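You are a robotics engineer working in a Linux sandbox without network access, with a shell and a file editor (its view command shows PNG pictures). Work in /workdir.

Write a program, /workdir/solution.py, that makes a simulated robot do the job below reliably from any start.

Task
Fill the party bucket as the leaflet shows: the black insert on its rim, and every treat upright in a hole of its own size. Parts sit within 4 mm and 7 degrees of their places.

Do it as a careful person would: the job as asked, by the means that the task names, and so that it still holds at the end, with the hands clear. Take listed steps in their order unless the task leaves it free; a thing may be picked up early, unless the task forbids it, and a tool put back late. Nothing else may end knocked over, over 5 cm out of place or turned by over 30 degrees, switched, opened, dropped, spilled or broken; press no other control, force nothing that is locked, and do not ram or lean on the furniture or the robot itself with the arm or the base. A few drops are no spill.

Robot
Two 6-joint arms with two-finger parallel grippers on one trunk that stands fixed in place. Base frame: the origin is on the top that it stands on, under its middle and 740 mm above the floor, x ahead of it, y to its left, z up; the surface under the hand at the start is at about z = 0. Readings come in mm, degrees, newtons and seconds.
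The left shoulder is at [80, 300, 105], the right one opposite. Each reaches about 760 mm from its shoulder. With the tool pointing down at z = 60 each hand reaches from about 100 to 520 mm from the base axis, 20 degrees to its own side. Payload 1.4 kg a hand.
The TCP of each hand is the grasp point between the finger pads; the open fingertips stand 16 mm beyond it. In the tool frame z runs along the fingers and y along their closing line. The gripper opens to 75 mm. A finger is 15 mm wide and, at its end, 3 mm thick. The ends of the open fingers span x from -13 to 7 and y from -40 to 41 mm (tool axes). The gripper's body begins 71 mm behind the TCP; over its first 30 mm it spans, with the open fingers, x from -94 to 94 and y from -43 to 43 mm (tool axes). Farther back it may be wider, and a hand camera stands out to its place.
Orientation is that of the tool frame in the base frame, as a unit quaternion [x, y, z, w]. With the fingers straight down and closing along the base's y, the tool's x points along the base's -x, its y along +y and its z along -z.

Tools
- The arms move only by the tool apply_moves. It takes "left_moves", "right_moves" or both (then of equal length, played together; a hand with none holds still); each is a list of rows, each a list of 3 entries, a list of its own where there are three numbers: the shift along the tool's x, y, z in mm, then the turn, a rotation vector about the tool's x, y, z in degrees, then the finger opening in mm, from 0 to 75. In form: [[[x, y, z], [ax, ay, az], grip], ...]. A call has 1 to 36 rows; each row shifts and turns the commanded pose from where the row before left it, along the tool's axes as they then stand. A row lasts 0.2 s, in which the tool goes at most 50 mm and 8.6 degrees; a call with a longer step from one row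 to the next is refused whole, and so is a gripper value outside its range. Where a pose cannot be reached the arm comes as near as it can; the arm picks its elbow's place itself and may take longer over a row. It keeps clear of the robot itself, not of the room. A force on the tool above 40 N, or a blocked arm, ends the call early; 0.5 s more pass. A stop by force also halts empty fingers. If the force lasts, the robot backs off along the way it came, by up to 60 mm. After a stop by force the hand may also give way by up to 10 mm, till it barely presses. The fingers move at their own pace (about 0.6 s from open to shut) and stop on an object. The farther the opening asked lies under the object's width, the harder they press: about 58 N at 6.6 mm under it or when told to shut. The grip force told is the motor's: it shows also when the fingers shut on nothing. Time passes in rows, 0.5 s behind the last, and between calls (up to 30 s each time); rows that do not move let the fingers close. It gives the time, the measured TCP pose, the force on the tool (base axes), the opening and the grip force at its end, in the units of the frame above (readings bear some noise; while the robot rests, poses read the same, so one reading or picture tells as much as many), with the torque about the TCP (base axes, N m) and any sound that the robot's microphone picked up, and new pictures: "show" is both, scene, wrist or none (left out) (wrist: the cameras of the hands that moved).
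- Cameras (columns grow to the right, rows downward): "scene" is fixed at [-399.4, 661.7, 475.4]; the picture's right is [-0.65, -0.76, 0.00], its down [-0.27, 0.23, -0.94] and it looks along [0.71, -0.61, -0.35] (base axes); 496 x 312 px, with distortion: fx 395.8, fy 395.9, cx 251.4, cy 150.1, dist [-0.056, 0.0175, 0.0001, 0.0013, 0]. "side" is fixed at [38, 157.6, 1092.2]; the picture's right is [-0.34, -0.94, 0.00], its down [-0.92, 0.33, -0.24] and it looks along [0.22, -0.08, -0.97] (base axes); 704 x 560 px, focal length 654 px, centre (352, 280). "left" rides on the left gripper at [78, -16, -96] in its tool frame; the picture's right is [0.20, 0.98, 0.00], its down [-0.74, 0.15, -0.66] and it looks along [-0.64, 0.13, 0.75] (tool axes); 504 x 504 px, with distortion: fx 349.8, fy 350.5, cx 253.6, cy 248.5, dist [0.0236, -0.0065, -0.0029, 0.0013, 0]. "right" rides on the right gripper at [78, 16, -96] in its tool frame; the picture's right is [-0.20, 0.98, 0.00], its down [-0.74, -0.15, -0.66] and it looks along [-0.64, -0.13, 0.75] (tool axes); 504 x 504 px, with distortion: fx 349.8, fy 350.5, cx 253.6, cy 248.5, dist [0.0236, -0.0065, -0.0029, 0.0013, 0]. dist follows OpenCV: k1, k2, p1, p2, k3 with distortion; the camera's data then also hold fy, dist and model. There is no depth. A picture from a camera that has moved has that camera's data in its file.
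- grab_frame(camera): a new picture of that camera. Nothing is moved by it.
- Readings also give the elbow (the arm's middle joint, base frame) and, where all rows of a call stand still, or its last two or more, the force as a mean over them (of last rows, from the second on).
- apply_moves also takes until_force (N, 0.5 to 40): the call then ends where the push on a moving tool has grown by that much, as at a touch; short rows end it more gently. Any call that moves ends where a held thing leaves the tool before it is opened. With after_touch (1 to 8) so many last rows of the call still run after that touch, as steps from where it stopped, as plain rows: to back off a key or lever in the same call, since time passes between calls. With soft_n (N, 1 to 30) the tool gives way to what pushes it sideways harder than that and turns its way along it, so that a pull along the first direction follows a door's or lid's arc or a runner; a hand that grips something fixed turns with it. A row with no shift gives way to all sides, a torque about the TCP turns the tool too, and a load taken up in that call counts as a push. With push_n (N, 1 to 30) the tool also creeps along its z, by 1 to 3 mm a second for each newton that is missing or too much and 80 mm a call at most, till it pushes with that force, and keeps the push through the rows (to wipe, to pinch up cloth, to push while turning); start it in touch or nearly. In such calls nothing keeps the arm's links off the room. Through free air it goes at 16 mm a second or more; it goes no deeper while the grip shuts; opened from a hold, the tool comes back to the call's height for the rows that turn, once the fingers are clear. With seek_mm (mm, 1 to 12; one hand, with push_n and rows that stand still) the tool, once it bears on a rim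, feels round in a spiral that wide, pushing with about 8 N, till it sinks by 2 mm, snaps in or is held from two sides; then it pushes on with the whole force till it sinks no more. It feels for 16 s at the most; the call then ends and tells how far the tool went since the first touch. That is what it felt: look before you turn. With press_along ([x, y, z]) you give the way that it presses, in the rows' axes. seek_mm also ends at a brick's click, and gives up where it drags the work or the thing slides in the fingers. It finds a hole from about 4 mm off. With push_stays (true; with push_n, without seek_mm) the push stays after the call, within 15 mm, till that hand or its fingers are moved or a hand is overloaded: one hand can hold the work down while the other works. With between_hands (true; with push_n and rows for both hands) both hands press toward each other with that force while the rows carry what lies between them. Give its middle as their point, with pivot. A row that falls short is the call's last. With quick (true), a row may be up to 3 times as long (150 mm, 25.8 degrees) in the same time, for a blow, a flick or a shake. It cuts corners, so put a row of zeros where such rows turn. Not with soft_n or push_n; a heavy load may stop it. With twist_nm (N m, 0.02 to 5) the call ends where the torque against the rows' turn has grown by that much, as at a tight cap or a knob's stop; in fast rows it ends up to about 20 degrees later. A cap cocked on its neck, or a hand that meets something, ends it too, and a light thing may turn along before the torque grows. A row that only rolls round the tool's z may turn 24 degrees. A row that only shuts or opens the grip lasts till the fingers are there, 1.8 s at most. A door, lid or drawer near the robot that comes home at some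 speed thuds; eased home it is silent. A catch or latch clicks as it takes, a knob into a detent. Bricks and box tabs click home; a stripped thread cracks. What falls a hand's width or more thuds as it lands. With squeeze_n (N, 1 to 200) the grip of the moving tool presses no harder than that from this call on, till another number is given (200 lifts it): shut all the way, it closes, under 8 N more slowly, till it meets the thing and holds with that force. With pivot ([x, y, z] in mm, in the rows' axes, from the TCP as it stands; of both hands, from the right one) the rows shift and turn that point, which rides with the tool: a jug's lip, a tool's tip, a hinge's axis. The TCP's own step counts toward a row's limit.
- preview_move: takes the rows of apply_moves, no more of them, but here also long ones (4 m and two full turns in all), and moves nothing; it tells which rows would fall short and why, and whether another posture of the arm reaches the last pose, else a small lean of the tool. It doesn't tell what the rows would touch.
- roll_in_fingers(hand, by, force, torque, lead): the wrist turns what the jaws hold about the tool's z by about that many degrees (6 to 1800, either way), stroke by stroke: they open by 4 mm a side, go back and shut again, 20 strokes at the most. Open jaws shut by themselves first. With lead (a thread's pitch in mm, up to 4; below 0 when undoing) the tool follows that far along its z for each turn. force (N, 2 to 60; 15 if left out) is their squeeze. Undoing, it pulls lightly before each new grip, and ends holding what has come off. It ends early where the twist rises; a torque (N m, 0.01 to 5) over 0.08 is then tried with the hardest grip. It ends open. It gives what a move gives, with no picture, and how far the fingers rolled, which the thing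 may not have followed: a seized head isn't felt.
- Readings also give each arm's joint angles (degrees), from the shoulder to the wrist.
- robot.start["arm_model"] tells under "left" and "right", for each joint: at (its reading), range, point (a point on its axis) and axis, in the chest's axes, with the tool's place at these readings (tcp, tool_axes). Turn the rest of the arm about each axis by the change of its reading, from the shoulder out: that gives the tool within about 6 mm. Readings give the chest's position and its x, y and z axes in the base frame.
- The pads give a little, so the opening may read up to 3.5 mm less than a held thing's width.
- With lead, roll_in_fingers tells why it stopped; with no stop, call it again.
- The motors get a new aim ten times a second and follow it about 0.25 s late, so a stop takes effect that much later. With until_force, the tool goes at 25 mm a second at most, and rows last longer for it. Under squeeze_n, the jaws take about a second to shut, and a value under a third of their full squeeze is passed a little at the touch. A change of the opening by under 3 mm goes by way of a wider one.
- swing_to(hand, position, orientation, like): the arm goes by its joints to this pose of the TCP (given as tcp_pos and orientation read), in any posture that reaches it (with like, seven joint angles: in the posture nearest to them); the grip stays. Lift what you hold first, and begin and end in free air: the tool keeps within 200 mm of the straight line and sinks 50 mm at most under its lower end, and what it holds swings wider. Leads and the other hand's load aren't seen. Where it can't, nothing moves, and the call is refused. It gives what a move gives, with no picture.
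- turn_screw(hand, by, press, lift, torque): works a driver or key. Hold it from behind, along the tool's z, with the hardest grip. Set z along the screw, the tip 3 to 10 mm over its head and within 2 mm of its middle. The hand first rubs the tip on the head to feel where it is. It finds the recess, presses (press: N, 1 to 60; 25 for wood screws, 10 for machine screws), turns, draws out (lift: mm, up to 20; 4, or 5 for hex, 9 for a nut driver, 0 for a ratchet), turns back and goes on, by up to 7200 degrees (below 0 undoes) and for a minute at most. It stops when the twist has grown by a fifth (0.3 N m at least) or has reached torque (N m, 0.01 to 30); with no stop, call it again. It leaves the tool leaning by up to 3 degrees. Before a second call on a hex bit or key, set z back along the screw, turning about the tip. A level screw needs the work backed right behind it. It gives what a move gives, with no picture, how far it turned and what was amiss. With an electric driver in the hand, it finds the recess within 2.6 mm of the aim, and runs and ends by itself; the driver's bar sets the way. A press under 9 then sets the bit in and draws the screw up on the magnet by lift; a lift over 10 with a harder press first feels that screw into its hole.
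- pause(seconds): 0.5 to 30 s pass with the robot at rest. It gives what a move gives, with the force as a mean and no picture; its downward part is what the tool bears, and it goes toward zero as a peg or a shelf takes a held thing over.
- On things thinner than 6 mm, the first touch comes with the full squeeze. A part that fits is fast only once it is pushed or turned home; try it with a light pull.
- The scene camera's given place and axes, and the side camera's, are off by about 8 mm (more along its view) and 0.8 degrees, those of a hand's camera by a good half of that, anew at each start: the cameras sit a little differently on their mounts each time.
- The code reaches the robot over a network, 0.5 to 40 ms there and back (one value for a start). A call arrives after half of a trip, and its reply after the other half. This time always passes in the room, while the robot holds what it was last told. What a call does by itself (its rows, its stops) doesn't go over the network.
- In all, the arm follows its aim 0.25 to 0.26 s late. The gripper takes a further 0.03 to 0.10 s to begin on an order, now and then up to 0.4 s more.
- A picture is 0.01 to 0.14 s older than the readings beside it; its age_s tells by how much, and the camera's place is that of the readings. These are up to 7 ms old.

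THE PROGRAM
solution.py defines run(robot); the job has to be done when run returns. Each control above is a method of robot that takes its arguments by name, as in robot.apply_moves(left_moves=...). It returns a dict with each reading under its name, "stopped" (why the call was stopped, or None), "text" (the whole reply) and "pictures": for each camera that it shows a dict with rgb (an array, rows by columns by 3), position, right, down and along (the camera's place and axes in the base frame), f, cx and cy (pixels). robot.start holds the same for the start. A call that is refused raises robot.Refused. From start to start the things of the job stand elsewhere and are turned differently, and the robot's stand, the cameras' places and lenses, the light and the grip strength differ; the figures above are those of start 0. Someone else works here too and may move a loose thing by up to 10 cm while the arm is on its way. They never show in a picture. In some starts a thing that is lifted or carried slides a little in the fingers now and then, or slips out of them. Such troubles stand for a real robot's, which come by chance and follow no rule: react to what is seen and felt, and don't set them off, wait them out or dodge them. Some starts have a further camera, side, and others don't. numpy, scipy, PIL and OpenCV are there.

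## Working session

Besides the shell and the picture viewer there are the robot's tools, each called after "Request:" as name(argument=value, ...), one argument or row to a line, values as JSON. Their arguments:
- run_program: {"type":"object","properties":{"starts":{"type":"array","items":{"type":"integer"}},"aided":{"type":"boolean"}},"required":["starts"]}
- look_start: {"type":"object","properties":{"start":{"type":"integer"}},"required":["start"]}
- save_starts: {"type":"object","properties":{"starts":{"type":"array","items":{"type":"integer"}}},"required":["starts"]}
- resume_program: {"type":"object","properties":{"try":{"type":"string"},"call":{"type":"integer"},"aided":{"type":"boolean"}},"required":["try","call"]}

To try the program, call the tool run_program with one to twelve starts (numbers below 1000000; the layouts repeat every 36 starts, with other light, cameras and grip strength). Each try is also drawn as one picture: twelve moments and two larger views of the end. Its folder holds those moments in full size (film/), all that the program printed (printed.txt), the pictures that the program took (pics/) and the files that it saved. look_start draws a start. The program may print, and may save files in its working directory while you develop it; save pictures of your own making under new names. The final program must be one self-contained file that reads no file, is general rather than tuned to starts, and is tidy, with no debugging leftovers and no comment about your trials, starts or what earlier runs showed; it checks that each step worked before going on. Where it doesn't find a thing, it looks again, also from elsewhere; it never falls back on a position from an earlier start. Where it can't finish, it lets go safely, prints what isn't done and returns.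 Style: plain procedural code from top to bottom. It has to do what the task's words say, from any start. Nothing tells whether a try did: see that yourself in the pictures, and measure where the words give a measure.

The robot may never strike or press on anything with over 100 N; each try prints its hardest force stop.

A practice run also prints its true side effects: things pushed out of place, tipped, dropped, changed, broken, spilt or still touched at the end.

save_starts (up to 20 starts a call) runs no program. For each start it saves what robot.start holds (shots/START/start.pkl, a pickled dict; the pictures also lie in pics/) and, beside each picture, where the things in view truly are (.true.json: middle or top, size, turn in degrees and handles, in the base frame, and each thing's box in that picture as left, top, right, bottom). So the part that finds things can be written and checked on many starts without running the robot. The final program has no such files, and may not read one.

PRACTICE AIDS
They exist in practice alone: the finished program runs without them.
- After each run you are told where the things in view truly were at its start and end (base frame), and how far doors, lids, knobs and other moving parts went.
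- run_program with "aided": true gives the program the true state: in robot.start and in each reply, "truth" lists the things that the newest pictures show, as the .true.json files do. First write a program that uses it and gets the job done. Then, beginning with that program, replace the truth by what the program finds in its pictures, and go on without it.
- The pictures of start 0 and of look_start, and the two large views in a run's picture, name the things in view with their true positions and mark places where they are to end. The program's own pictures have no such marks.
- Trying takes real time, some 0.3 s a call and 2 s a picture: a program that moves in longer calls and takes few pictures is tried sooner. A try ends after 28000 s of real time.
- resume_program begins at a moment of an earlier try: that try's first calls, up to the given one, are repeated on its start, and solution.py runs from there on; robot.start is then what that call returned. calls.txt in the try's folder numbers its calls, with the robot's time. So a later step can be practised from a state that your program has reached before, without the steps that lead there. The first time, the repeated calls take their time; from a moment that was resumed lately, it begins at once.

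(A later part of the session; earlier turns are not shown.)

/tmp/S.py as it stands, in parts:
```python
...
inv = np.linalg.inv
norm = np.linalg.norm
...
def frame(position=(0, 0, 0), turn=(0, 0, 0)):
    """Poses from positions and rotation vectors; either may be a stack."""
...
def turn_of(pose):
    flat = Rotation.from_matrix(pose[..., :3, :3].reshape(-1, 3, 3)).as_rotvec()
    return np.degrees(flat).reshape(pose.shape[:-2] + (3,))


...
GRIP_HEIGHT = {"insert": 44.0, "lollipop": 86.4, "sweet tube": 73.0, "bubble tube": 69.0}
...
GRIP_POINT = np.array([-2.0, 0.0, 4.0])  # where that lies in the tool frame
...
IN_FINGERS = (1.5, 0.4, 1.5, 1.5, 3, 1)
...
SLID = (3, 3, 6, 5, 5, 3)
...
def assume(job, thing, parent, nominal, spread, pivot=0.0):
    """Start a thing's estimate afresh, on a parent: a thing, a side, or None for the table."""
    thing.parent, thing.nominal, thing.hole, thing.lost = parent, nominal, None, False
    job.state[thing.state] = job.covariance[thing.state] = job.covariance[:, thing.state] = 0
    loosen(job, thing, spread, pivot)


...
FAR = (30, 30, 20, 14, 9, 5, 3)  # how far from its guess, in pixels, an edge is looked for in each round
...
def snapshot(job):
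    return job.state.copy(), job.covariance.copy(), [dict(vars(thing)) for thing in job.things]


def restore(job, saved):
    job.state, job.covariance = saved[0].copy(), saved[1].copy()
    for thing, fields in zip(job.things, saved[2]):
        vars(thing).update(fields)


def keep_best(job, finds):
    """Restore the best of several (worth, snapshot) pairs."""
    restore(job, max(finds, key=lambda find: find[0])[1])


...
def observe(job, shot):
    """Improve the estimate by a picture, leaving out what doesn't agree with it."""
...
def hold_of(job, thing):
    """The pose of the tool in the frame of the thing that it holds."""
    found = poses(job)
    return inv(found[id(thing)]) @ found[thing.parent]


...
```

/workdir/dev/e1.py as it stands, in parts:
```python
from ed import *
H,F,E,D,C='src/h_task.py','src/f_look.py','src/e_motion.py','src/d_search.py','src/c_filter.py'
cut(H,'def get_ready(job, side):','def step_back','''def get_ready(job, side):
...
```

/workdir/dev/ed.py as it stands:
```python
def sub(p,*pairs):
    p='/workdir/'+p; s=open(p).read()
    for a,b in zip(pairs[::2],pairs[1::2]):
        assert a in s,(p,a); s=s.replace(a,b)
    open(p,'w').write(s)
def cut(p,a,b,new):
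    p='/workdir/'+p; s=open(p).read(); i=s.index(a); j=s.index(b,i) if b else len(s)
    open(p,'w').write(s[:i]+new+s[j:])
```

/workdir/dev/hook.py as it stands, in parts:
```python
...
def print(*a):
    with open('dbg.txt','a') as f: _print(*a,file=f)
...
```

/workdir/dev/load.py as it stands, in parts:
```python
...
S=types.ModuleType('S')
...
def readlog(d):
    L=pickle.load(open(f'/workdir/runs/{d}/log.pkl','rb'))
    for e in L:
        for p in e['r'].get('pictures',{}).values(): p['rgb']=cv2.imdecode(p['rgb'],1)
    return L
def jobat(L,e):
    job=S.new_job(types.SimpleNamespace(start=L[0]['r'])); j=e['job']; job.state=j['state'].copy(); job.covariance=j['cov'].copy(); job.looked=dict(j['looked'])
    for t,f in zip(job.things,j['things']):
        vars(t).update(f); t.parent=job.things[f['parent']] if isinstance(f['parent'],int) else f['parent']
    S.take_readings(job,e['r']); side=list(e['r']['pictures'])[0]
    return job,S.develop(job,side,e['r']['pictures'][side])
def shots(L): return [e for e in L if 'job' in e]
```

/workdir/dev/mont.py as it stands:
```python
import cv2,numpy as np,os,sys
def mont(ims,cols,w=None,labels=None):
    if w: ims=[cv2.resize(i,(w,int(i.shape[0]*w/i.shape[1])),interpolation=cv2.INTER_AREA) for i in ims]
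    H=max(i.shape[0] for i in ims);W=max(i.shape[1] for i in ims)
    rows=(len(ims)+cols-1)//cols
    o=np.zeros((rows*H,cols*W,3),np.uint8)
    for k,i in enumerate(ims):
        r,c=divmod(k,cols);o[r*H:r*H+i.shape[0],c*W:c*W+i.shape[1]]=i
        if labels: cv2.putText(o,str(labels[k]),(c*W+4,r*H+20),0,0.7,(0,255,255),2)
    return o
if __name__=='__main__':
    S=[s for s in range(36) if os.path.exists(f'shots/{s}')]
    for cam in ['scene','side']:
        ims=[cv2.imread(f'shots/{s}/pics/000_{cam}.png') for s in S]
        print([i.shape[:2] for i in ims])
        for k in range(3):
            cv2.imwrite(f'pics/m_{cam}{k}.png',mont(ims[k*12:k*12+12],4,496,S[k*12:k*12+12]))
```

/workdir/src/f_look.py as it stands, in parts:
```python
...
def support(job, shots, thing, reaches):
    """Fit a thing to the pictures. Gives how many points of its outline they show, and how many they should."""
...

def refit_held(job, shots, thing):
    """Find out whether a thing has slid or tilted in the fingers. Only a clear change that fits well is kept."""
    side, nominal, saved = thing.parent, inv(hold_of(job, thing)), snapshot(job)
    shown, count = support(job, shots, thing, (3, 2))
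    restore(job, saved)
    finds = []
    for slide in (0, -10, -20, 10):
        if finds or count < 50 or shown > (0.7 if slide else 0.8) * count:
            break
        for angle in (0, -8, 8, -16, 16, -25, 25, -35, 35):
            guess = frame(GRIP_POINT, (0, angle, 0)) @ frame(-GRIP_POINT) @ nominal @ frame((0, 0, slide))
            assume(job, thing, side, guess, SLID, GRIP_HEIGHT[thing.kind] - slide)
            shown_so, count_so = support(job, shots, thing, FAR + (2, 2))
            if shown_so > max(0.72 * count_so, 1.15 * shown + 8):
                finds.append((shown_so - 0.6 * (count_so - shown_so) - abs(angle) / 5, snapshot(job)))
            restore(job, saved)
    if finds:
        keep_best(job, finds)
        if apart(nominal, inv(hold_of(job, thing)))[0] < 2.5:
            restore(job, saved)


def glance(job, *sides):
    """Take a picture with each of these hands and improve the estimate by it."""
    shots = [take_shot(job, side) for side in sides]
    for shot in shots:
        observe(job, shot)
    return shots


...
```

View /tmp/v.png

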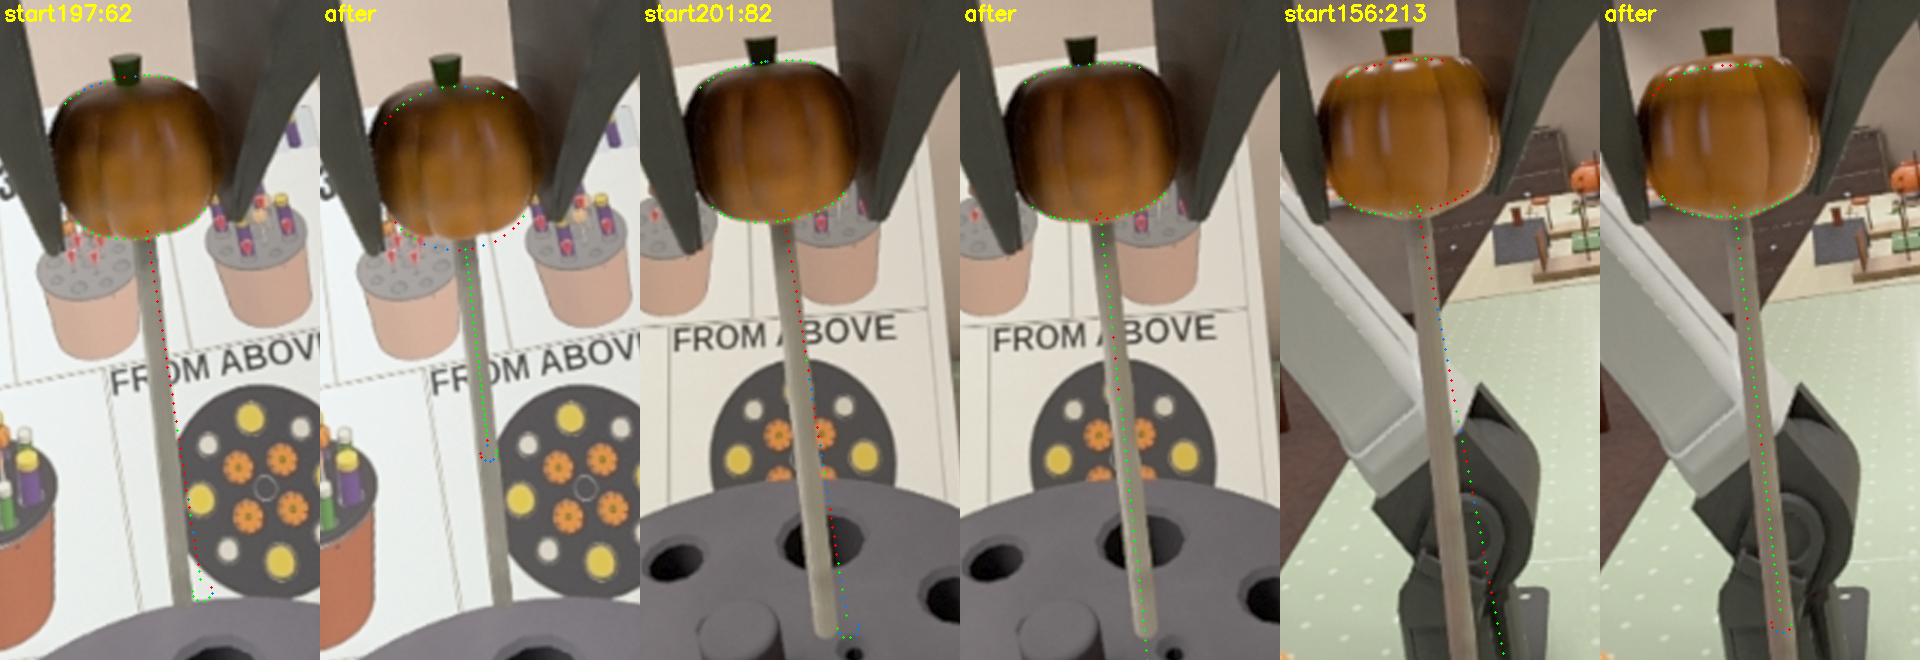

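```bash
cd /workdir/dev; export OMP_NUM_THREADS=1 OPENBLAS_NUM_THREADS=1; cat > rf3.py <<'E'
# replay the logged refits
from load import *
import re,time,os
part=int(sys.argv[1])
for k,d in enumerate(sorted(glob.glob('/workdir/runs/02[3-9]_*')+glob.glob('/workdir/runs/03*_*'))):
    if k%2!=part or not os.path.exists(d+'/dbg.txt'): continue
    ev=re.findall(r'REFIT (\d+) ([a-z ]+) (\[.*?\]) (\[.*?\])',open(d+'/dbg.txt').read())
    if not ev: continue
    L=readlog(d.split('/')[-1]); P={e['n']:e for e in shots(L)}
    for n,kind,a,b in ev:
        n=int(n); job,sh=jobat(L,P[n]); ss=[sh]
        for t in job.things: t.doubted=False
        S.observe(job,sh)
        if n-1 in P: ss=[jobat(L,P[n-1])[1],sh]
        t=[t for t in job.things if isinstance(t.parent,str)][0]; h=S.hold_of(job,t); s0=S.snapshot(job); b0=S.support(job,ss,t,(3,2)); S.restore(job,s0)
        t0=time.time(); S.refit_held(job,ss,t); dd=h@S.inv(S.hold_of(job,t)); b1=S.support(job,ss,t,(2,))
        print(d[-12:],n,kind[:3],len(ss),'was',np.round([float(x) for x in b[1:-1].split()]),'now',dd[:3,3].round(),S.turn_of(dd).round(),f'{b0[0]/max(b0[1],1):.2f}->{b1[0]/max(b1[1],1):.2f} {time.time()-t0:.1f}s',flush=True)
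E
cat > e4.py <<'E'
from ed import *
cut('src/f_look.py','def refit_held','def glance','''def refit_held(job, shots, thing):
    """Find out whether a thing leans to a side in the fingers or, failing that, has swung or slid in them.

    Only a clear change that fits well is kept.
    """
    side, nominal, saved, finds = thing.parent, inv(hold_of(job, thing)), snapshot(job), []
    shown, count = support(job, shots, thing, (3, 2))
    restore(job, saved)
    leans = np.outer((-2, 2, -4, 4, -6, 6), np.cross((0, 1, 0), nominal[:3, 2]))
    swings = np.outer((0, -8, 8, -16, 16, -25, 25, -35, 35), (0, 1, 0))
    rounds = [(leans, 0, IN_FINGERS, (5, 3))] + [(swings, slide, SLID, FAR) for slide in (0, -10, -20, 10)]
    for turns, slide, spread, reaches in rounds:
        if finds or count < 50 or shown > (0.7 if slide else 0.8) * count:
            break
        for turn in turns:
            guess = frame(GRIP_POINT, turn) @ frame(-GRIP_POINT) @ nominal @ frame((0, 0, slide))
            assume(job, thing, side, guess, spread, GRIP_HEIGHT[thing.kind] - slide)
            shown_so, count_so = support(job, shots, thing, reaches + (2, 2))
            if shown_so > max(0.72 * count_so, 1.15 * shown + 8):
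                finds.append((shown_so - 0.6 * (count_so - shown_so) - norm(turn) / 5, snapshot(job)))
            restore(job, saved)
    if finds:
        keep_best(job, finds)


''')
E
python3 e4.py; (python3 rf3.py 0 > /tmp/a.txt 2>&1 & python3 rf3.py 1 > /tmp/b.txt 2>&1; wait); cat /tmp/a.txt /tmp/b.txt | sort
```

```text
                             ~^^^
    n=int(n); job,sh=jobat(L,P[n]); ss=[sh]
  File "/workdir/dev/rf3.py", line 11, in <module>
023_start113 483 bub 2 was [-0. -2.  0.] now [-1. -0.  0.] [-0. -2.  0.] 0.75->0.87 0.3s
023_start118 154 lol 2 was [ 1. -2.  0.] now [ 1. -1. -0.] [-1. -0. -0.] 0.49->0.92 0.3s
023_start118 97 lol 2 was [ 0. -0. -0.] now [-2. -0.  1.] [ 0. -0. -0.] 0.59->0.83 1.6s
023_start126 190 lol 1 was [3. 0. 0.] now [ 1.  4. -0.] [ 3. -0.  0.] 0.49->0.80 0.2s
024_start145 207 swe 2 was [-0.  0.  1.] now [ 0. -0. -0.] [-0.  0. -0.] 0.71->0.65 1.5s
024_start145 564 bub 2 was [-0. -2.  0.] now [-1.  0.  1.] [ 0. -2. -0.] 0.71->0.88 0.3s
024_start147 201 lol 2 was [-3. -0. -0.] now [-0.  0. -0.] [ 0. -0. -0.] 0.57->0.57 7.4s
024_start149 228 swe 2 was [ 0. -0. -1.] now [ 0. -0.  0.] [-0. -0.  0.] 0.76->0.75 1.6s
024_start149 296 swe 2 was [ 0. -1.  1.] now [-1.  0.  1.] [ 0. -1. -0.] 0.65->0.81 2.9s
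024_start149 334 bub 2 was [ 0. -2.  1.] now [ 0. -0. -0.] [-0.  0. -0.] 0.75->0.74 1.5s
024_start151 106 lol 2 was [ 0. -0.  0.] now [ 0. -0.  0.] [-0.  0.  0.] 0.73->0.65 1.7s
024_start151 113 lol 2 was [-0.  1.  0.] now [-2. -0.  0.] [-0.  1.  0.] 0.63->0.83 2.0s
024_start151 156 lol 1 was [ 2. -2.  0.] now [-0.  4.  0.] [3. 1. 0.] 0.45->0.82 0.3s
024_start151 282 swe 2 was [ 0. -1.  1.] now [-1.  0.  1.] [ 0. -1.  0.] 0.72->0.85 0.4s
024_start151 339 swe 2 was [ 0. -2. -4.] now [0. 0. 0.] [0. 0. 0.] 0.64->0.63 8.0s
024_start151 445 bub 2 was [-0. -2.  0.] now [-1. -0.  0.] [ 0. -1.  0.] 0.77->0.87 0.4s
024_start151 524 bub 2 was [ 0. -0. -0.] now [-1.  1.  0.] [ 0. -0. -0.] 0.59->0.61 2.9s
024_start151 67 lol 2 was [ 0.  1. -0.] now [-0. -0. -0.] [ 0.  0. -0.] 0.71->0.65 2.2s
024_start151 75 lol 2 was [-0.  0. -0.] now [-2. -0.  0.] [-0.  0. -0.] 0.62->0.84 1.7s
024_start154 416 bub 2 was [-0. -2.  1.] now [-2. -0.  1.] [-0. -2.  1.] 0.73->0.91 2.2s
024_start154 455 bub 2 was [-1. -2.  0.] now [-1. -0.  2.] [-1. -2.  0.] 0.54->0.79 2.1s
025_start146 134 lol 1 was [-1. 13. -0.] now [-18.  -2.   2.] [-1. 13. -0.] 0.65->0.81 1.2s
025_start146 224 lol 1 was [-2.  4. -0.] now [ 2. -4. -0.] [-3. -1.  0.] 0.30->0.84 0.2s
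025_start156 213 lol 1 was [ 3. -7.  0.] now [14.  4. -0.] [ 3. -7.  0.] 0.41->0.82 1.3s
025_start156 217 lol 2 was [ 3.  7. -1.] now [-19.   4.   3.] [ 3.  7. -1.] 0.46->0.73 6.0s
026_start155 414 bub 2 was [ 2.  2. -0.] now [-3.  1.  0.] [1. 1. 0.] 0.41->0.82 0.5s
027_start198 217 lol 2 was [-0. -1.  0.] now [ 4. -0. -1.] [-0. -1.  0.] 0.59->0.77 4.9s
KeyError: 58
Traceback (most recent call last):
```

```bash
cd /workdir && ls && cat src/f_look.py
```

```text
build.sh
dev
mont.py
old
pics
runs
shots
solution.py
src
start0
survey.py
# ---------------------------------------------------------------- looking

# Spots on the table to look at, each with its hand, till everything is found.
SURVEY = [(side, x, y * np.sign(base[1]))
          for x, y in [(290, 130), (290, 370), (290, -100), (190, 150), (220, 450), (390, 250)]
          for side, base in BASES.items()]


def find_camera(job, side):
    """Find a camera's place on its hand by the fingers, against other backgrounds till both show clearly."""
    fingers, finds = SimpleNamespace(kind="fingers"), []
    for turn in ((0, 0, 0), (0, 30, 0), (0, -20, 0), (0, 0, 45)):
        travel(job, side, REST[side] @ frame(turn=turn))
        result = fit(job, take_shot(job, side), [fingers], FAR + (2, 2))
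        finds.append((fingers.seen.share, result))
        if fingers.seen.share > 0.85:
            break
    adopt(job, max(finds, key=lambda find: find[0])[1])


def support(job, shots, thing, reaches):
    """Fit a thing to the pictures. Gives how many points of its outline they show, and how many they should."""
    shown = count = 0
    for shot in shots:
        adopt(job, fit(job, shot, [thing], reaches))
        shown, count = shown + thing.seen.count * thing.seen.share, count + thing.seen.count
    return shown, count


def refit_held(job, shots, thing):
    """Find out whether a thing leans to a side in the fingers or, failing that, has swung or slid in them.

    Only a clear change that fits well is kept.
    """
    side, nominal, saved, finds = thing.parent, inv(hold_of(job, thing)), snapshot(job), []
    shown, count = support(job, shots, thing, (3, 2))
    restore(job, saved)
    leans = np.outer((-2, 2, -4, 4, -6, 6), np.cross((0, 1, 0), nominal[:3, 2]))
    swings = np.outer((0, -8, 8, -16, 16, -25, 25, -35, 35), (0, 1, 0))
    rounds = [(leans, 0, IN_FINGERS, (5, 3))] + [(swings, slide, SLID, FAR) for slide in (0, -10, -20, 10)]
    for turns, slide, spread, reaches in rounds:
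        if finds or count < 50 or shown > (0.7 if slide else 0.8) * count:
            break
        for turn in turns:
            guess = frame(GRIP_POINT, turn) @ frame(-GRIP_POINT) @ nominal @ frame((0, 0, slide))
            assume(job, thing, side, guess, spread, GRIP_HEIGHT[thing.kind] - slide)
            shown_so, count_so = support(job, shots, thing, reaches + (2, 2))
            if shown_so > max(0.72 * count_so, 1.15 * shown + 8):
                finds.append((shown_so - 0.6 * (count_so - shown_so) - norm(turn) / 5, snapshot(job)))
            restore(job, saved)
    if finds:
        keep_best(job, finds)


def glance(job, *sides):
    """Take a picture with each of these hands and improve the estimate by it."""
    shots = [take_shot(job, side) for side in sides]
    for shot in shots:
        observe(job, shot)
    return shots


def look(job, thing, *sides):
    """Make sure by the cameras of these hands that a thing is where it should be. Gives the pictures."""
    shots, root, in_view = [], root_of(thing), 0
    in_place, before = root.parent is not None, pose_of(job, root)
    for side in sides:
        shots += glance(job, side)
        in_place |= agrees(riders(job, root))
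        in_view = max(in_view, sum(rider.seen.count for rider in riders(job, root)))
    helper = other_side(sides[0])
    if not in_place and in_view < 150 and len(sides) == 1 and held_by(job, helper) is None:
        if go_to_view(job, helper, pose_of(job, thing)[:3, 3], 320):
            shots += glance(job, helper)
            in_place = agrees(riders(job, root))
            rest(job, helper)
    if not in_place:
        if root.kind in TREATS or not any(locate(job, shot, root, before[:3, 3], 3) for shot in shots):
            forget(job, root)
            raise Trouble(f"the {root.kind} isn't where it was")
        distance, angle = apart(before, pose_of(job, root))
        if distance > 12 or angle > 8:
            raise Trouble(f"the {root.kind} has been moved")
    return shots


def is_missing(job, shots, treat):
    """Whether the pictures show the place of a treat, and no treat there, not even one that has rocked over."""
    saved = snapshot(job)
    shown, count = support(job, shots, treat, (5, 3, 2))
    restore(job, saved)
    if count <= 25 or shown >= 0.35 * count:
        return False
    loosen(job, treat, ROCKED)
    shown, count = support(job, shots, treat, (20, 14, 9, 5, 3, 2, 2))
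    if shown >= 0.45 * count:
        return False
    restore(job, saved)
    return True


def look_round(job, thing):
    """Yield pictures, with the spots that they show: first of where a thing was last seen, then of the whole table."""
    spots, is_treat = SURVEY, thing.kind in TREATS
    if was_seen(thing):
        places = [pose_of(job, each)[:2, 3] for each in ([thing, job.insert, job.block] if is_treat else [thing])]
        spots = sorted([(side, *place) for place in places for side in BASES] + spots,
                       key=lambda spot: norm(spot[1:] - places[0]) + abs(BASES[spot[0]][1] - places[0][1]) / 5)
    for count, (side, x, y) in enumerate(spots):
        if job.insert.parent != side:
            if job.insert.parent != other_side(side):
                rest(job, other_side(side))
            height = 50.0 + (level_at(job, (x, y)) if is_treat else 0)
            if go_to_view(job, side, np.array([x, y, height]), 350, min(count / 6 + job.setbacks / 2, 2)):
                yield glance(job, side)[0], (x, y)


def search(job):
    """Find the bucket, the insert and the block."""
    wanted = [thing for thing in (job.block, job.bucket, job.insert) if thing.lost]
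    for shot, spot in look_round(job, wanted[0]):
        for thing in wanted:
            if thing.lost:
                locate(job, shot, thing, spot, 5)
        if job.insert.lost and was_seen(job.insert) and known(job.bucket):
            locate_on_rim(job, shot)
        if all(map(known, wanted)):
            return
    raise Trouble("the " + " and the ".join(thing.kind for thing in wanted if thing.lost) + " can't be found")


def search_treat(job, treat):
    """Find a dropped treat. What one picture suggests has to be borne out by a closer one."""
    last = pose_of(job, treat)
    for shot, spot in look_round(job, treat):
        locate_treat(job, shot, treat, spot)
        if known(treat) and go_to_view(job, shot.side, pose_of(job, treat)[:3] @ (0, 0, 50, 1), 220, 1.0):
            glance(job, shot.side)
            if treat.seen.count > 25 and treat.seen.share > 0.55:
                return
        assume(job, treat, None, last, np.zeros(6))
        forget(job, treat)
    raise Trouble(f"a {treat.kind} can't be found")


def check(job, thing):
    """Make sure of a thing's place, with the nearer hand that gets a view of it."""
    place = pose_of(job, thing)[:3] @ (0, 0, 50, 1)
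    thing.doubted = False
    for side in sorted(BASES, key=lambda side: norm(BASES[side] - place)):
        rest(job, other_side(side))
        if go_to_view(job, side, place, 350):
            look(job, thing, side)
            return


def inspect(job):
    """Look at the filled bucket from both sides. A treat that isn't seen in its hole counts as lost."""
    for side in BASES:
        rest(job, other_side(side))
        if go_to_view(job, side, pose_of(job, job.insert)[:3] @ (0, 0, 50, 1), 280):
            shots = look(job, job.insert, side)
            for treat in riders(job, job.insert)[1:]:
                if is_missing(job, shots[:1], treat):
                    forget(job, treat)
    job.inspected = True
```

```bash
cd /workdir && cat dev/rf3.py && cat build.sh && ls old | tail -5 && ls runs | tail -30
```

```text
# replay the logged refits
from load import *
import re,time,os
part=int(sys.argv[1])
for k,d in enumerate(sorted(glob.glob('/workdir/runs/02[3-9]_*')+glob.glob('/workdir/runs/03*_*'))):
    if k%2!=part or not os.path.exists(d+'/dbg.txt'): continue
    ev=re.findall(r'REFIT (\d+) ([a-z ]+) (\[.*?\]) (\[.*?\])',open(d+'/dbg.txt').read())
    if not ev: continue
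    L=readlog(d.split('/')[-1]); P={e['n']:e for e in shots(L)}
    for n,kind,a,b in ev:
        n=int(n); job,sh=jobat(L,P[n]); ss=[sh]
        for t in job.things: t.doubted=False
        S.observe(job,sh)
        if n-1 in P: ss=[jobat(L,P[n-1])[1],sh]
        t=[t for t in job.things if isinstance(t.parent,str)][0]; h=S.hold_of(job,t); s0=S.snapshot(job); b0=S.support(job,ss,t,(3,2)); S.restore(job,s0)
        t0=time.time(); S.refit_held(job,ss,t); dd=h@S.inv(S.hold_of(job,t)); b1=S.support(job,ss,t,(2,))
        print(d[-12:],n,kind[:3],len(ss),'was',np.round([float(x) for x in b[1:-1].split()]),'now',dd[:3,3].round(),S.turn_of(dd).round(),f'{b0[0]/max(b0[1],1):.2f}->{b1[0]/max(b1[1],1):.2f} {time.time()-t0:.1f}s',flush=True)
cd /workdir; cat src/*.py dev/hook.py > solution.py; python3 -c "import ast;ast.parse(open('solution.py').read())"; mkdir -p old; cp solution.py old/$(date +%d_%H%M%S).py
21_232731.py
22_000815.py
22_012739.py
22_020439.py
22_023219.py
024_start153
024_start154
025_start145
025_start146
025_start149
025_start153
025_start155
025_start156
025_start157
025_start159
026_start145
026_start146
026_start149
026_start153
026_start154
026_start155
026_start156
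026_start157
027_start181
027_start182
027_start183
027_start184
027_start185
027_start186
027_start192
027_start195
027_start197
027_start198
027_start201
027_start213
```

```bash
cd /workdir && cat src/*.py > /tmp/cur.py && diff /tmp/cur.py runs/027_start181/solution.py | head -80
```

```text
1183,1187c1183,1184
<     """Find out whether a thing leans to a side in the fingers or, failing that, has swung or slid in them.
< 
<     Only a clear change that fits well is kept.
<     """
<     side, nominal, saved, finds = thing.parent, inv(hold_of(job, thing)), snapshot(job), []
---
>     """Find out whether a thing has slid or tilted in the fingers. Only a clear change that fits well is kept."""
>     side, nominal, saved = thing.parent, inv(hold_of(job, thing)), snapshot(job)
1190,1193c1187,1188
<     leans = np.outer((-2, 2, -4, 4, -6, 6), np.cross((0, 1, 0), nominal[:3, 2]))
<     swings = np.outer((0, -8, 8, -16, 16, -25, 25, -35, 35), (0, 1, 0))
<     rounds = [(leans, 0, IN_FINGERS, (5, 3))] + [(swings, slide, SLID, FAR) for slide in (0, -10, -20, 10)]
<     for turns, slide, spread, reaches in rounds:
---
>     finds = []
>     for slide in (0, -10, -20, 10):
1196,1199c1191,1194
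<         for turn in turns:
<             guess = frame(GRIP_POINT, turn) @ frame(-GRIP_POINT) @ nominal @ frame((0, 0, slide))
<             assume(job, thing, side, guess, spread, GRIP_HEIGHT[thing.kind] - slide)
<             shown_so, count_so = support(job, shots, thing, reaches + (2, 2))
---
>         for angle in (0, -8, 8, -16, 16, -25, 25, -35, 35):
>             guess = frame(GRIP_POINT, (0, angle, 0)) @ frame(-GRIP_POINT) @ nominal @ frame((0, 0, slide))
>             assume(job, thing, side, guess, SLID, GRIP_HEIGHT[thing.kind] - slide)
>             shown_so, count_so = support(job, shots, thing, FAR + (2, 2))
1201c1196
<                 finds.append((shown_so - 0.6 * (count_so - shown_so) - norm(turn) / 5, snapshot(job)))
---
>                 finds.append((shown_so - 0.6 * (count_so - shown_so) - abs(angle) / 5, snapshot(job)))
1204a1200,1201
>         if apart(nominal, inv(hold_of(job, thing)))[0] < 2.5:
>             restore(job, saved)
1751a1749,1806
> 
> 
> # ---- development logging
> import pickle as _pk, time as _tm, traceback as _tb, copy as _cp
> np.set_printoptions(precision=2,suppress=True,linewidth=190)
> _LOG=[]; _JOB=[]; _print=print
> def print(*a):
>     with open('dbg.txt','a') as f: _print(*a,file=f)
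> _WHICH=None; _DROPS=0; _DR={'carry':0,'thing':None,'rng':None}
> def _drop(s,kw):
>     job=_JOB[0]; side=holding_side(job)
>     if _DR['rng'] is None: _DR['rng']=np.random.default_rng(int(s.start['pictures']['left']['rgb'].sum())); _DR['which']=_WHICH or set(_DR['rng'].choice(np.arange(2,14),_DROPS,replace=False))
>     if side is None: _DR['thing']=None; return
>     if _DR['thing'] is None: _DR['thing']=1; _DR['carry']+=1; _DR['left']=int(_DR['rng'].integers(8,30)) if _DR['carry'] in _DR['which'] else None
>     rows=kw.get(side+'_moves')
>     if rows and _DR['left'] is not None:
>         if _DR['left']<len(rows) and len(rows)<=28:
>             k=_DR['left']; g=job.gap[side]+8; rows[k:k]=[[[0,0,0],[0,0,0],g]]*3; rows+=[[[0,0,0],[0,0,0],0.]]*5; _DR['left']=None; print(f'DROP {s.n+1}',held_by(job,side).kind)
>         else: _DR['left']=max(0,_DR['left']-len(rows))
> class _Spy:
>     def __init__(s,r): s.r=r; s.start=r.start; s.Refused=r.Refused; s.n=0; s.last=r.start; s.keep('start',{},r.start)
>     def keep(s,name,kw,r):
>         q=dict(r); q['pictures']={k:{**p,'rgb':cv2.imencode('.png',p['rgb'])[1]} for k,p in r.get('pictures',{}).items()}
>         _LOG.append(dict(name=name,kw=kw,r=q,n=s.n,by=[f.name for f in _tb.extract_stack()[-9:-2]]))
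>         if _JOB and q['pictures']:
>             j=_JOB[0]; ids={id(t):k for k,t in enumerate(j.things)}
>             _LOG[-1]['job']=dict(state=j.state.copy(),cov=j.covariance.copy(),looked=dict(j.looked),things=[{**vars(t),'parent':ids.get(id(t.parent),t.parent)} for t in j.things])
>     def __getattr__(s,name):
>         def f(**kw):
>             if _DROPS: _drop(s,kw)
>             r=getattr(s.r,name)(**kw); s.n+=1; s.last=r; s.keep(name,kw,r)
>             if r.get('stopped') or 'out of reach' in r['text']: print(f'  [{s.n}] STOP',r.get('stopped'),[l[-75:] for l in r['text'].splitlines() if 'out of reach' in l])
>             return r
>         return f
> _new_job,_run,_fit=new_job,run,fit
> def new_job(robot):
>     _JOB.append(_new_job(robot)); return _JOB[0]
> def fit(job,shot,things,*a,**k):
>     r=_fit(job,shot,things,*a,**k)
>     if _tb.extract_stack()[-2].name not in('locate','support') or (not a and agrees(things)): print(f'  [{job.robot.n}] {shot.side[0]} fit',' '.join(f"{t.kind[:3]}{t.seen.count}:{t.seen.share:.2f}"+(f'/{t.seen.holes:.2f}' if t.seen.holes else '') for t in things if t.seen.count and (t.kind not in TREATS or t.parent in('left','right') or t.seen.share<.5)),f's={r.surprise:.1f}')
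>     return r
> def _traced(name):
>     f=globals()[name]
>     def g(job,*a):
>         print(f'[{job.robot.n}] t={job.robot.last["t"]:.0f} {name}',*[x.kind+str(x.hole if x.hole is not None else '') if isinstance(x,SimpleNamespace) else (x[:3,3],'lean',round(np.degrees(np.arccos(-x[2,2]))),arm_joints(a[0],x).round()) if np.ndim(x)==2 else x for x in a])
```

```bash
cd /workdir && cat src/h_task.py
```

```text
# ---------------------------------------------------------------- taking and putting

def stand_off(job, side, hover):
    """A free pose behind and above the hover pose, from which the camera sees the same spot."""
    back = (hover[:3, :3] @ job.mount[side][:3, 3]) * (1, 1, 0)
    shifts = [far * back / norm(back) + (0, 0, up) for up in (45, 60, 30, 80) for far in (65, 40, 15, -10)]
    joints = np.clip(arm_joints(side, frame(shifts) @ hover), JOINT_RANGE[0] + 8, JOINT_RANGE[1] - 8)
    tools = arm_frames(side, joints)[-1]
    gaps = least_clearance(tools, hand_points(job, side), obstacles(job, side) + [clutter(job)])
    worth = np.where(arm_room(job, side, tools) > 2, np.minimum(gaps, 15) - 0.2 * np.arange(len(tools)), -np.inf)
    return tools[worth.argmax()] if worth.max() > 5 else hover


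def grip_place(job, thing):
    return pose_of(job, thing)[:3] @ (0, 0, GRIP_HEIGHT[thing.kind], 1)


def grip(job, side, thing, tool):
    """Grip a thing with the tool at about this pose."""
    offset, width = frame(-grip_place(job, thing)) @ tool, GRIP_WIDTH[thing.kind]

    def goal(height):
        return raised(frame(grip_place(job, thing)) @ offset, height)

    rest(job, other_side(side))
    set_grip(job, side, width + SPARE_OPENING)
    travel(job, side, stand_off(job, side, goal(HOVER)))
    look(job, thing, side)
    travel(job, side, goal(HOVER))
    if is_missing(job, look(job, thing, side), thing):
        forget(job, thing)
        raise Trouble(f"a {thing.kind} isn't where it was")
    settle(job, side, goal(22), GRIP_POINT, 1.2)
    go(job, side, goal(10), 6)
    settle(job, side, goal(0), GRIP_POINT, 1.2)
    set_grip(job, side, 0, squeeze_n=200 if thing is job.insert else 30)
    loosen(job, root_of(thing), NUDGED)
    if abs(job.gap[side] - width + 1.5) > 3.5:
        set_grip(job, side, max(job.gap[side], width) + SPARE_OPENING)
        raise Trouble(f"the fingers missed the {thing.kind}")
    job.put_back_at = tool_pose(job, side)


def take(job, side, thing, tool):
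    grip(job, side, thing, tool)
    take_over(job, side, thing)
    rise(job, side, 26, 6)
    place = pose_of(job, thing)[:3, 3]
    away = (place - pose_of(job, job.bucket)[:3, 3]) * (1, 1, 0)
    too_near = BUCKET_RADIUS + INSERT_RADIUS + 22 - norm(away)
    if thing is job.insert and place[2] < BUCKET_HEIGHT / 2 and too_near > 0:  # it would catch under the rim
        go(job, side, frame(too_near * away / norm(away)) @ tool_pose(job, side), 6)
    rise(job, side, max(CARRY_HEIGHT - place[2], 55))


def let_go(job, side, thing):
    set_grip(job, side, GRIP_WIDTH[thing.kind] + SPARE_OPENING)
    rise(job, side, HOVER, 8)


def push_home(job, side, thing, tool):
    """Grip a thing that has stuck above its seat, and push it down."""
    grip(job, side, thing, tool)
    lower(job, side, raised(tool_pose(job, side), -job.state[thing.state][2] - 2))
    job.state[thing.state] = 0
    loosen(job, thing, LET_GO)
    let_go(job, side, thing)
    look(job, thing, side)
    if not is_home(job, thing):
        raise Trouble(f"the {thing.kind} still stands too high")


def put_back(job, side):
    """Set down what a hand holds: where it was taken, unless a better place has been chosen."""
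    thing = held_by(job, side)
    thing.failures += 1
    rest(job, other_side(side))
    travel(job, side, raised(job.put_back_at, HOVER))
    lower(job, side, job.put_back_at)
    forget(job, thing)
    let_go(job, side, thing)


def take_over(job, side, thing):
    """Count a thing as held: in the middle between the fingers, with its y axis along their closing line."""
    pose = inv(tool_pose(job, side)) @ pose_of(job, thing)
    pivot = frame((0, 0, GRIP_HEIGHT[thing.kind]))
    pose = pose @ pivot
    pose[1, 3] = 0
    if thing is not job.insert:
        pose = pose @ spin(np.degrees(np.arctan2(-pose[1, 0], pose[1, 1])))
    assume(job, thing, side, pose @ inv(pivot), BY_KNOB if thing is job.insert else IN_FINGERS, GRIP_HEIGHT[thing.kind])


def put_treat(job, side, holder, number, azimuth):
    treat = held_by(job, side)
    hole = holes_of(holder, treat.kind)[number]
    depth = (PLATE_TOP if holder is job.insert else BLOCK_SIZE[2]) - hole[2, 3]

    def goal(height):
        return pose_of(job, holder) @ raised(hole, height) @ spin(azimuth) @ hold_of(job, treat)

    def foot():
        return inv(hold_of(job, treat))[:3, 3]

    def miss():
        return (inv(pose_of(job, holder) @ hole) @ pose_of(job, treat))[:3, 3]

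    job.tried[side, treat.kind, holder.kind, number] += 1
    watcher = other_side(side)
    rest(job, watcher)
    travel(job, side, stand_off(job, side, goal(HOVER)))
    refit_held(job, look(job, holder, side), treat)
    travel(job, side, goal(HOVER))
    eyes = [watcher, side] if go_to_view(job, watcher, pose_of(job, treat)[:3, 3], 260) else [side]
    refit_held(job, look(job, holder, *eyes), treat)
    for _ in range(3):
        settle(job, side, goal(depth + 6), foot(), 1.2)
        refit_held(job, look(job, holder, *eyes), treat)
        if norm(miss()[:2]) < 2:
            break
    settle(job, side, goal(depth + 3), foot(), 0.7)
    lower(job, side, goal(depth - 10))
    loosen(job, root_of(holder), NUDGED)
    if miss()[2] < depth - 4:
        lower(job, side, goal(DROP))
        refit_held(job, glance(job, *eyes), treat)
    if miss()[2] > depth - 4:  # from deeper down, a jammed treat would take the insert along
        raise Trouble(f"the {treat.kind} didn't enter its hole")
    seat(job, treat, holder, number, LET_GO)
    job.inspected = False
    let_go(job, side, treat)
    if is_missing(job, look(job, holder, *eyes), treat):
        forget(job, treat)
        raise Trouble(f"the {treat.kind} hasn't stayed in its hole")
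    if holder is job.insert:
        job.setbacks = 0


def put_insert(job, side):
    """Set the insert on the rim. It hides the bucket from its own hand, so the other hand watches."""
    insert, bucket, watcher = job.insert, job.bucket, other_side(side)
    azimuth = plan_insert_put(job, side)

    def goal(height):
        return raised(pose_of(job, bucket), INSERT_SEAT + height) @ spin(azimuth) @ hold_of(job, insert)

    def seating():
        return inv(raised(pose_of(job, bucket), INSERT_SEAT)) @ pose_of(job, insert)

    refit_held(job, look(job, insert, side), insert)
    rest(job, watcher)
    travel(job, side, goal(PLUG_HEIGHT + 20))
    if not go_to_view(job, watcher, pose_of(job, bucket)[:3, 3] + (0, 0, 110), 320):
        raise Trouble("no view of the bucket")
    for height, tolerance in ((PLUG_HEIGHT + 9, 1.5), (PLUG_HEIGHT + 4, 0.8)):
        look(job, bucket, watcher)
        if not agrees([insert]):
            raise Trouble("the insert isn't seen over the bucket")
        settle(job, side, goal(height), inv(hold_of(job, insert))[:3, 3], tolerance)
    lower(job, side, goal(PLUG_HEIGHT - 8))
    if seating()[2, 3] > PLUG_HEIGHT - 4:
        raise Trouble("the insert didn't enter the bucket")
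    lower(job, side, goal(1))
    loosen(job, bucket, NUDGED)
    look(job, bucket, watcher)
    if seating()[2, 3] > 8 or norm(seating()[:2, 3]) > 5:
        raise Trouble("the insert isn't in the bucket's mouth")
    assume(job, insert, bucket, frame((0, 0, INSERT_SEAT), turn_of(seating()) * (0, 0, 1)), ON_RIM)
    let_go(job, side, insert)
    look(job, bucket, watcher, side)


# ---------------------------------------------------------------- the job

MOST_STEPS, MOST_SETBACKS, MOST_FAILURES = 120, 12, 6  # in all, since a treat last went into the insert, with one treat


def is_home(job, thing):
    """Whether the insert sits on the rim, or a treat on the floor of a hole in the insert."""
    errors = job.state[thing.state]
    if thing is job.insert:
        return thing.parent is job.bucket and errors[2] < 3 and norm(errors[3:5]) < 3
    return thing.parent is job.insert and errors[2] < 3.5


def holding_side(job):
    return next((side for side in BASES if held_by(job, side) is not None), None)


def fetch(job, treat):
    """Go for a treat that isn't home, and count it against the treat if that fails."""
    treat.failures += 1
    if treat.lost:
        search_treat(job, treat)
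    elif treat.parent is job.insert:
        push_home(job, *plan_grip(job, treat))
    elif plan := plan_treats(job, treat):
        take(job, *plan)
    elif treat.parent is None:
        side, tool, better = plan_turn(job, treat)
        take(job, side, treat, tool)
        job.put_back_at = better
    else:
        raise Trouble(f"no way to bring each {treat.kind} into the insert")
    treat.failures -= 1


def next_step(job):
    """Do the next thing that is to be done, if there is one."""
    side = holding_side(job)
    todo = [treat for treat in job.treats if not is_home(job, treat) and treat.failures < MOST_FAILURES]
    doubted = [thing for thing in (job.bucket, job.insert, job.block)
               if thing.doubted and thing.parent is None and (thing is not job.block or filled_holes(job, thing))]
    if not all(map(known, (job.bucket, job.insert, job.block))):
        search(job)
    elif side and job.insert.parent == side:
        put_insert(job, side)
    elif side and (plan := plan_treats(job, held_by(job, side))):
        put_treat(job, side, *plan)
    elif side:
        put_back(job, side)
    elif doubted:
        check(job, doubted[0])
    elif job.insert.parent is None:
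        job.cleared = pose_of(job, job.insert)[:3, 3]
        take(job, *plan_grip(job, job.insert))
    elif not is_home(job, job.insert):
        reseat = push_home if filled_holes(job, job.insert) else take
        reseat(job, *plan_grip(job, job.insert))
    elif todo:  # in the leaflet's order; a stray treat comes first, unless it has to wait till there is room
        fetch(job, min(todo, key=lambda treat: 1 if treat.parent is job.block else 2 * (treat.failures > 2)))
    elif not job.inspected:
        inspect(job)
    else:
        return False
    return True


def get_ready(job, side):
    """Lift a hand above everything on the table, and find its camera's place on it."""
    above = tool_pose(job, side) @ spin(-18, (0, 1, 0))
    above[2, 3] = 195
    go(job, side, above)
    find_camera(job, side)


def step_back(job, side):
    if tool_pose(job, side)[2, 3] < 300:
        rise(job, side, 40)


def attempt(step, job, *arguments):
    """Run a step. Gives its result, or None after a trouble."""
    try:
        return step(job, *arguments)
    except Trouble as trouble:
        print(f"Trouble: {trouble}.")
        return None


def run(robot):
    job = new_job(robot)
    for side in BASES:
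        attempt(get_ready, job, side)
    for _ in range(MOST_STEPS):
        outcome = attempt(next_step, job)
        if outcome is False or job.setbacks > MOST_SETBACKS:
            break
        if outcome is None:
            job.setbacks += 1
            doubt(job)
            for side in BASES:
                attempt(step_back, job, side)
    if holding_side(job):
        attempt(put_back, job, holding_side(job))
    for side in BASES:
        attempt(rest, job, side)
    undone = Counter(thing.kind for thing in [job.insert] + job.treats if not is_home(job, thing))
    if undone:
        print("Not in place: " + ", ".join(f"{count} x {kind}" for kind, count in undone.items()) + ".")
    else:
        print("The insert is on the rim and every treat stands in its hole.")
```

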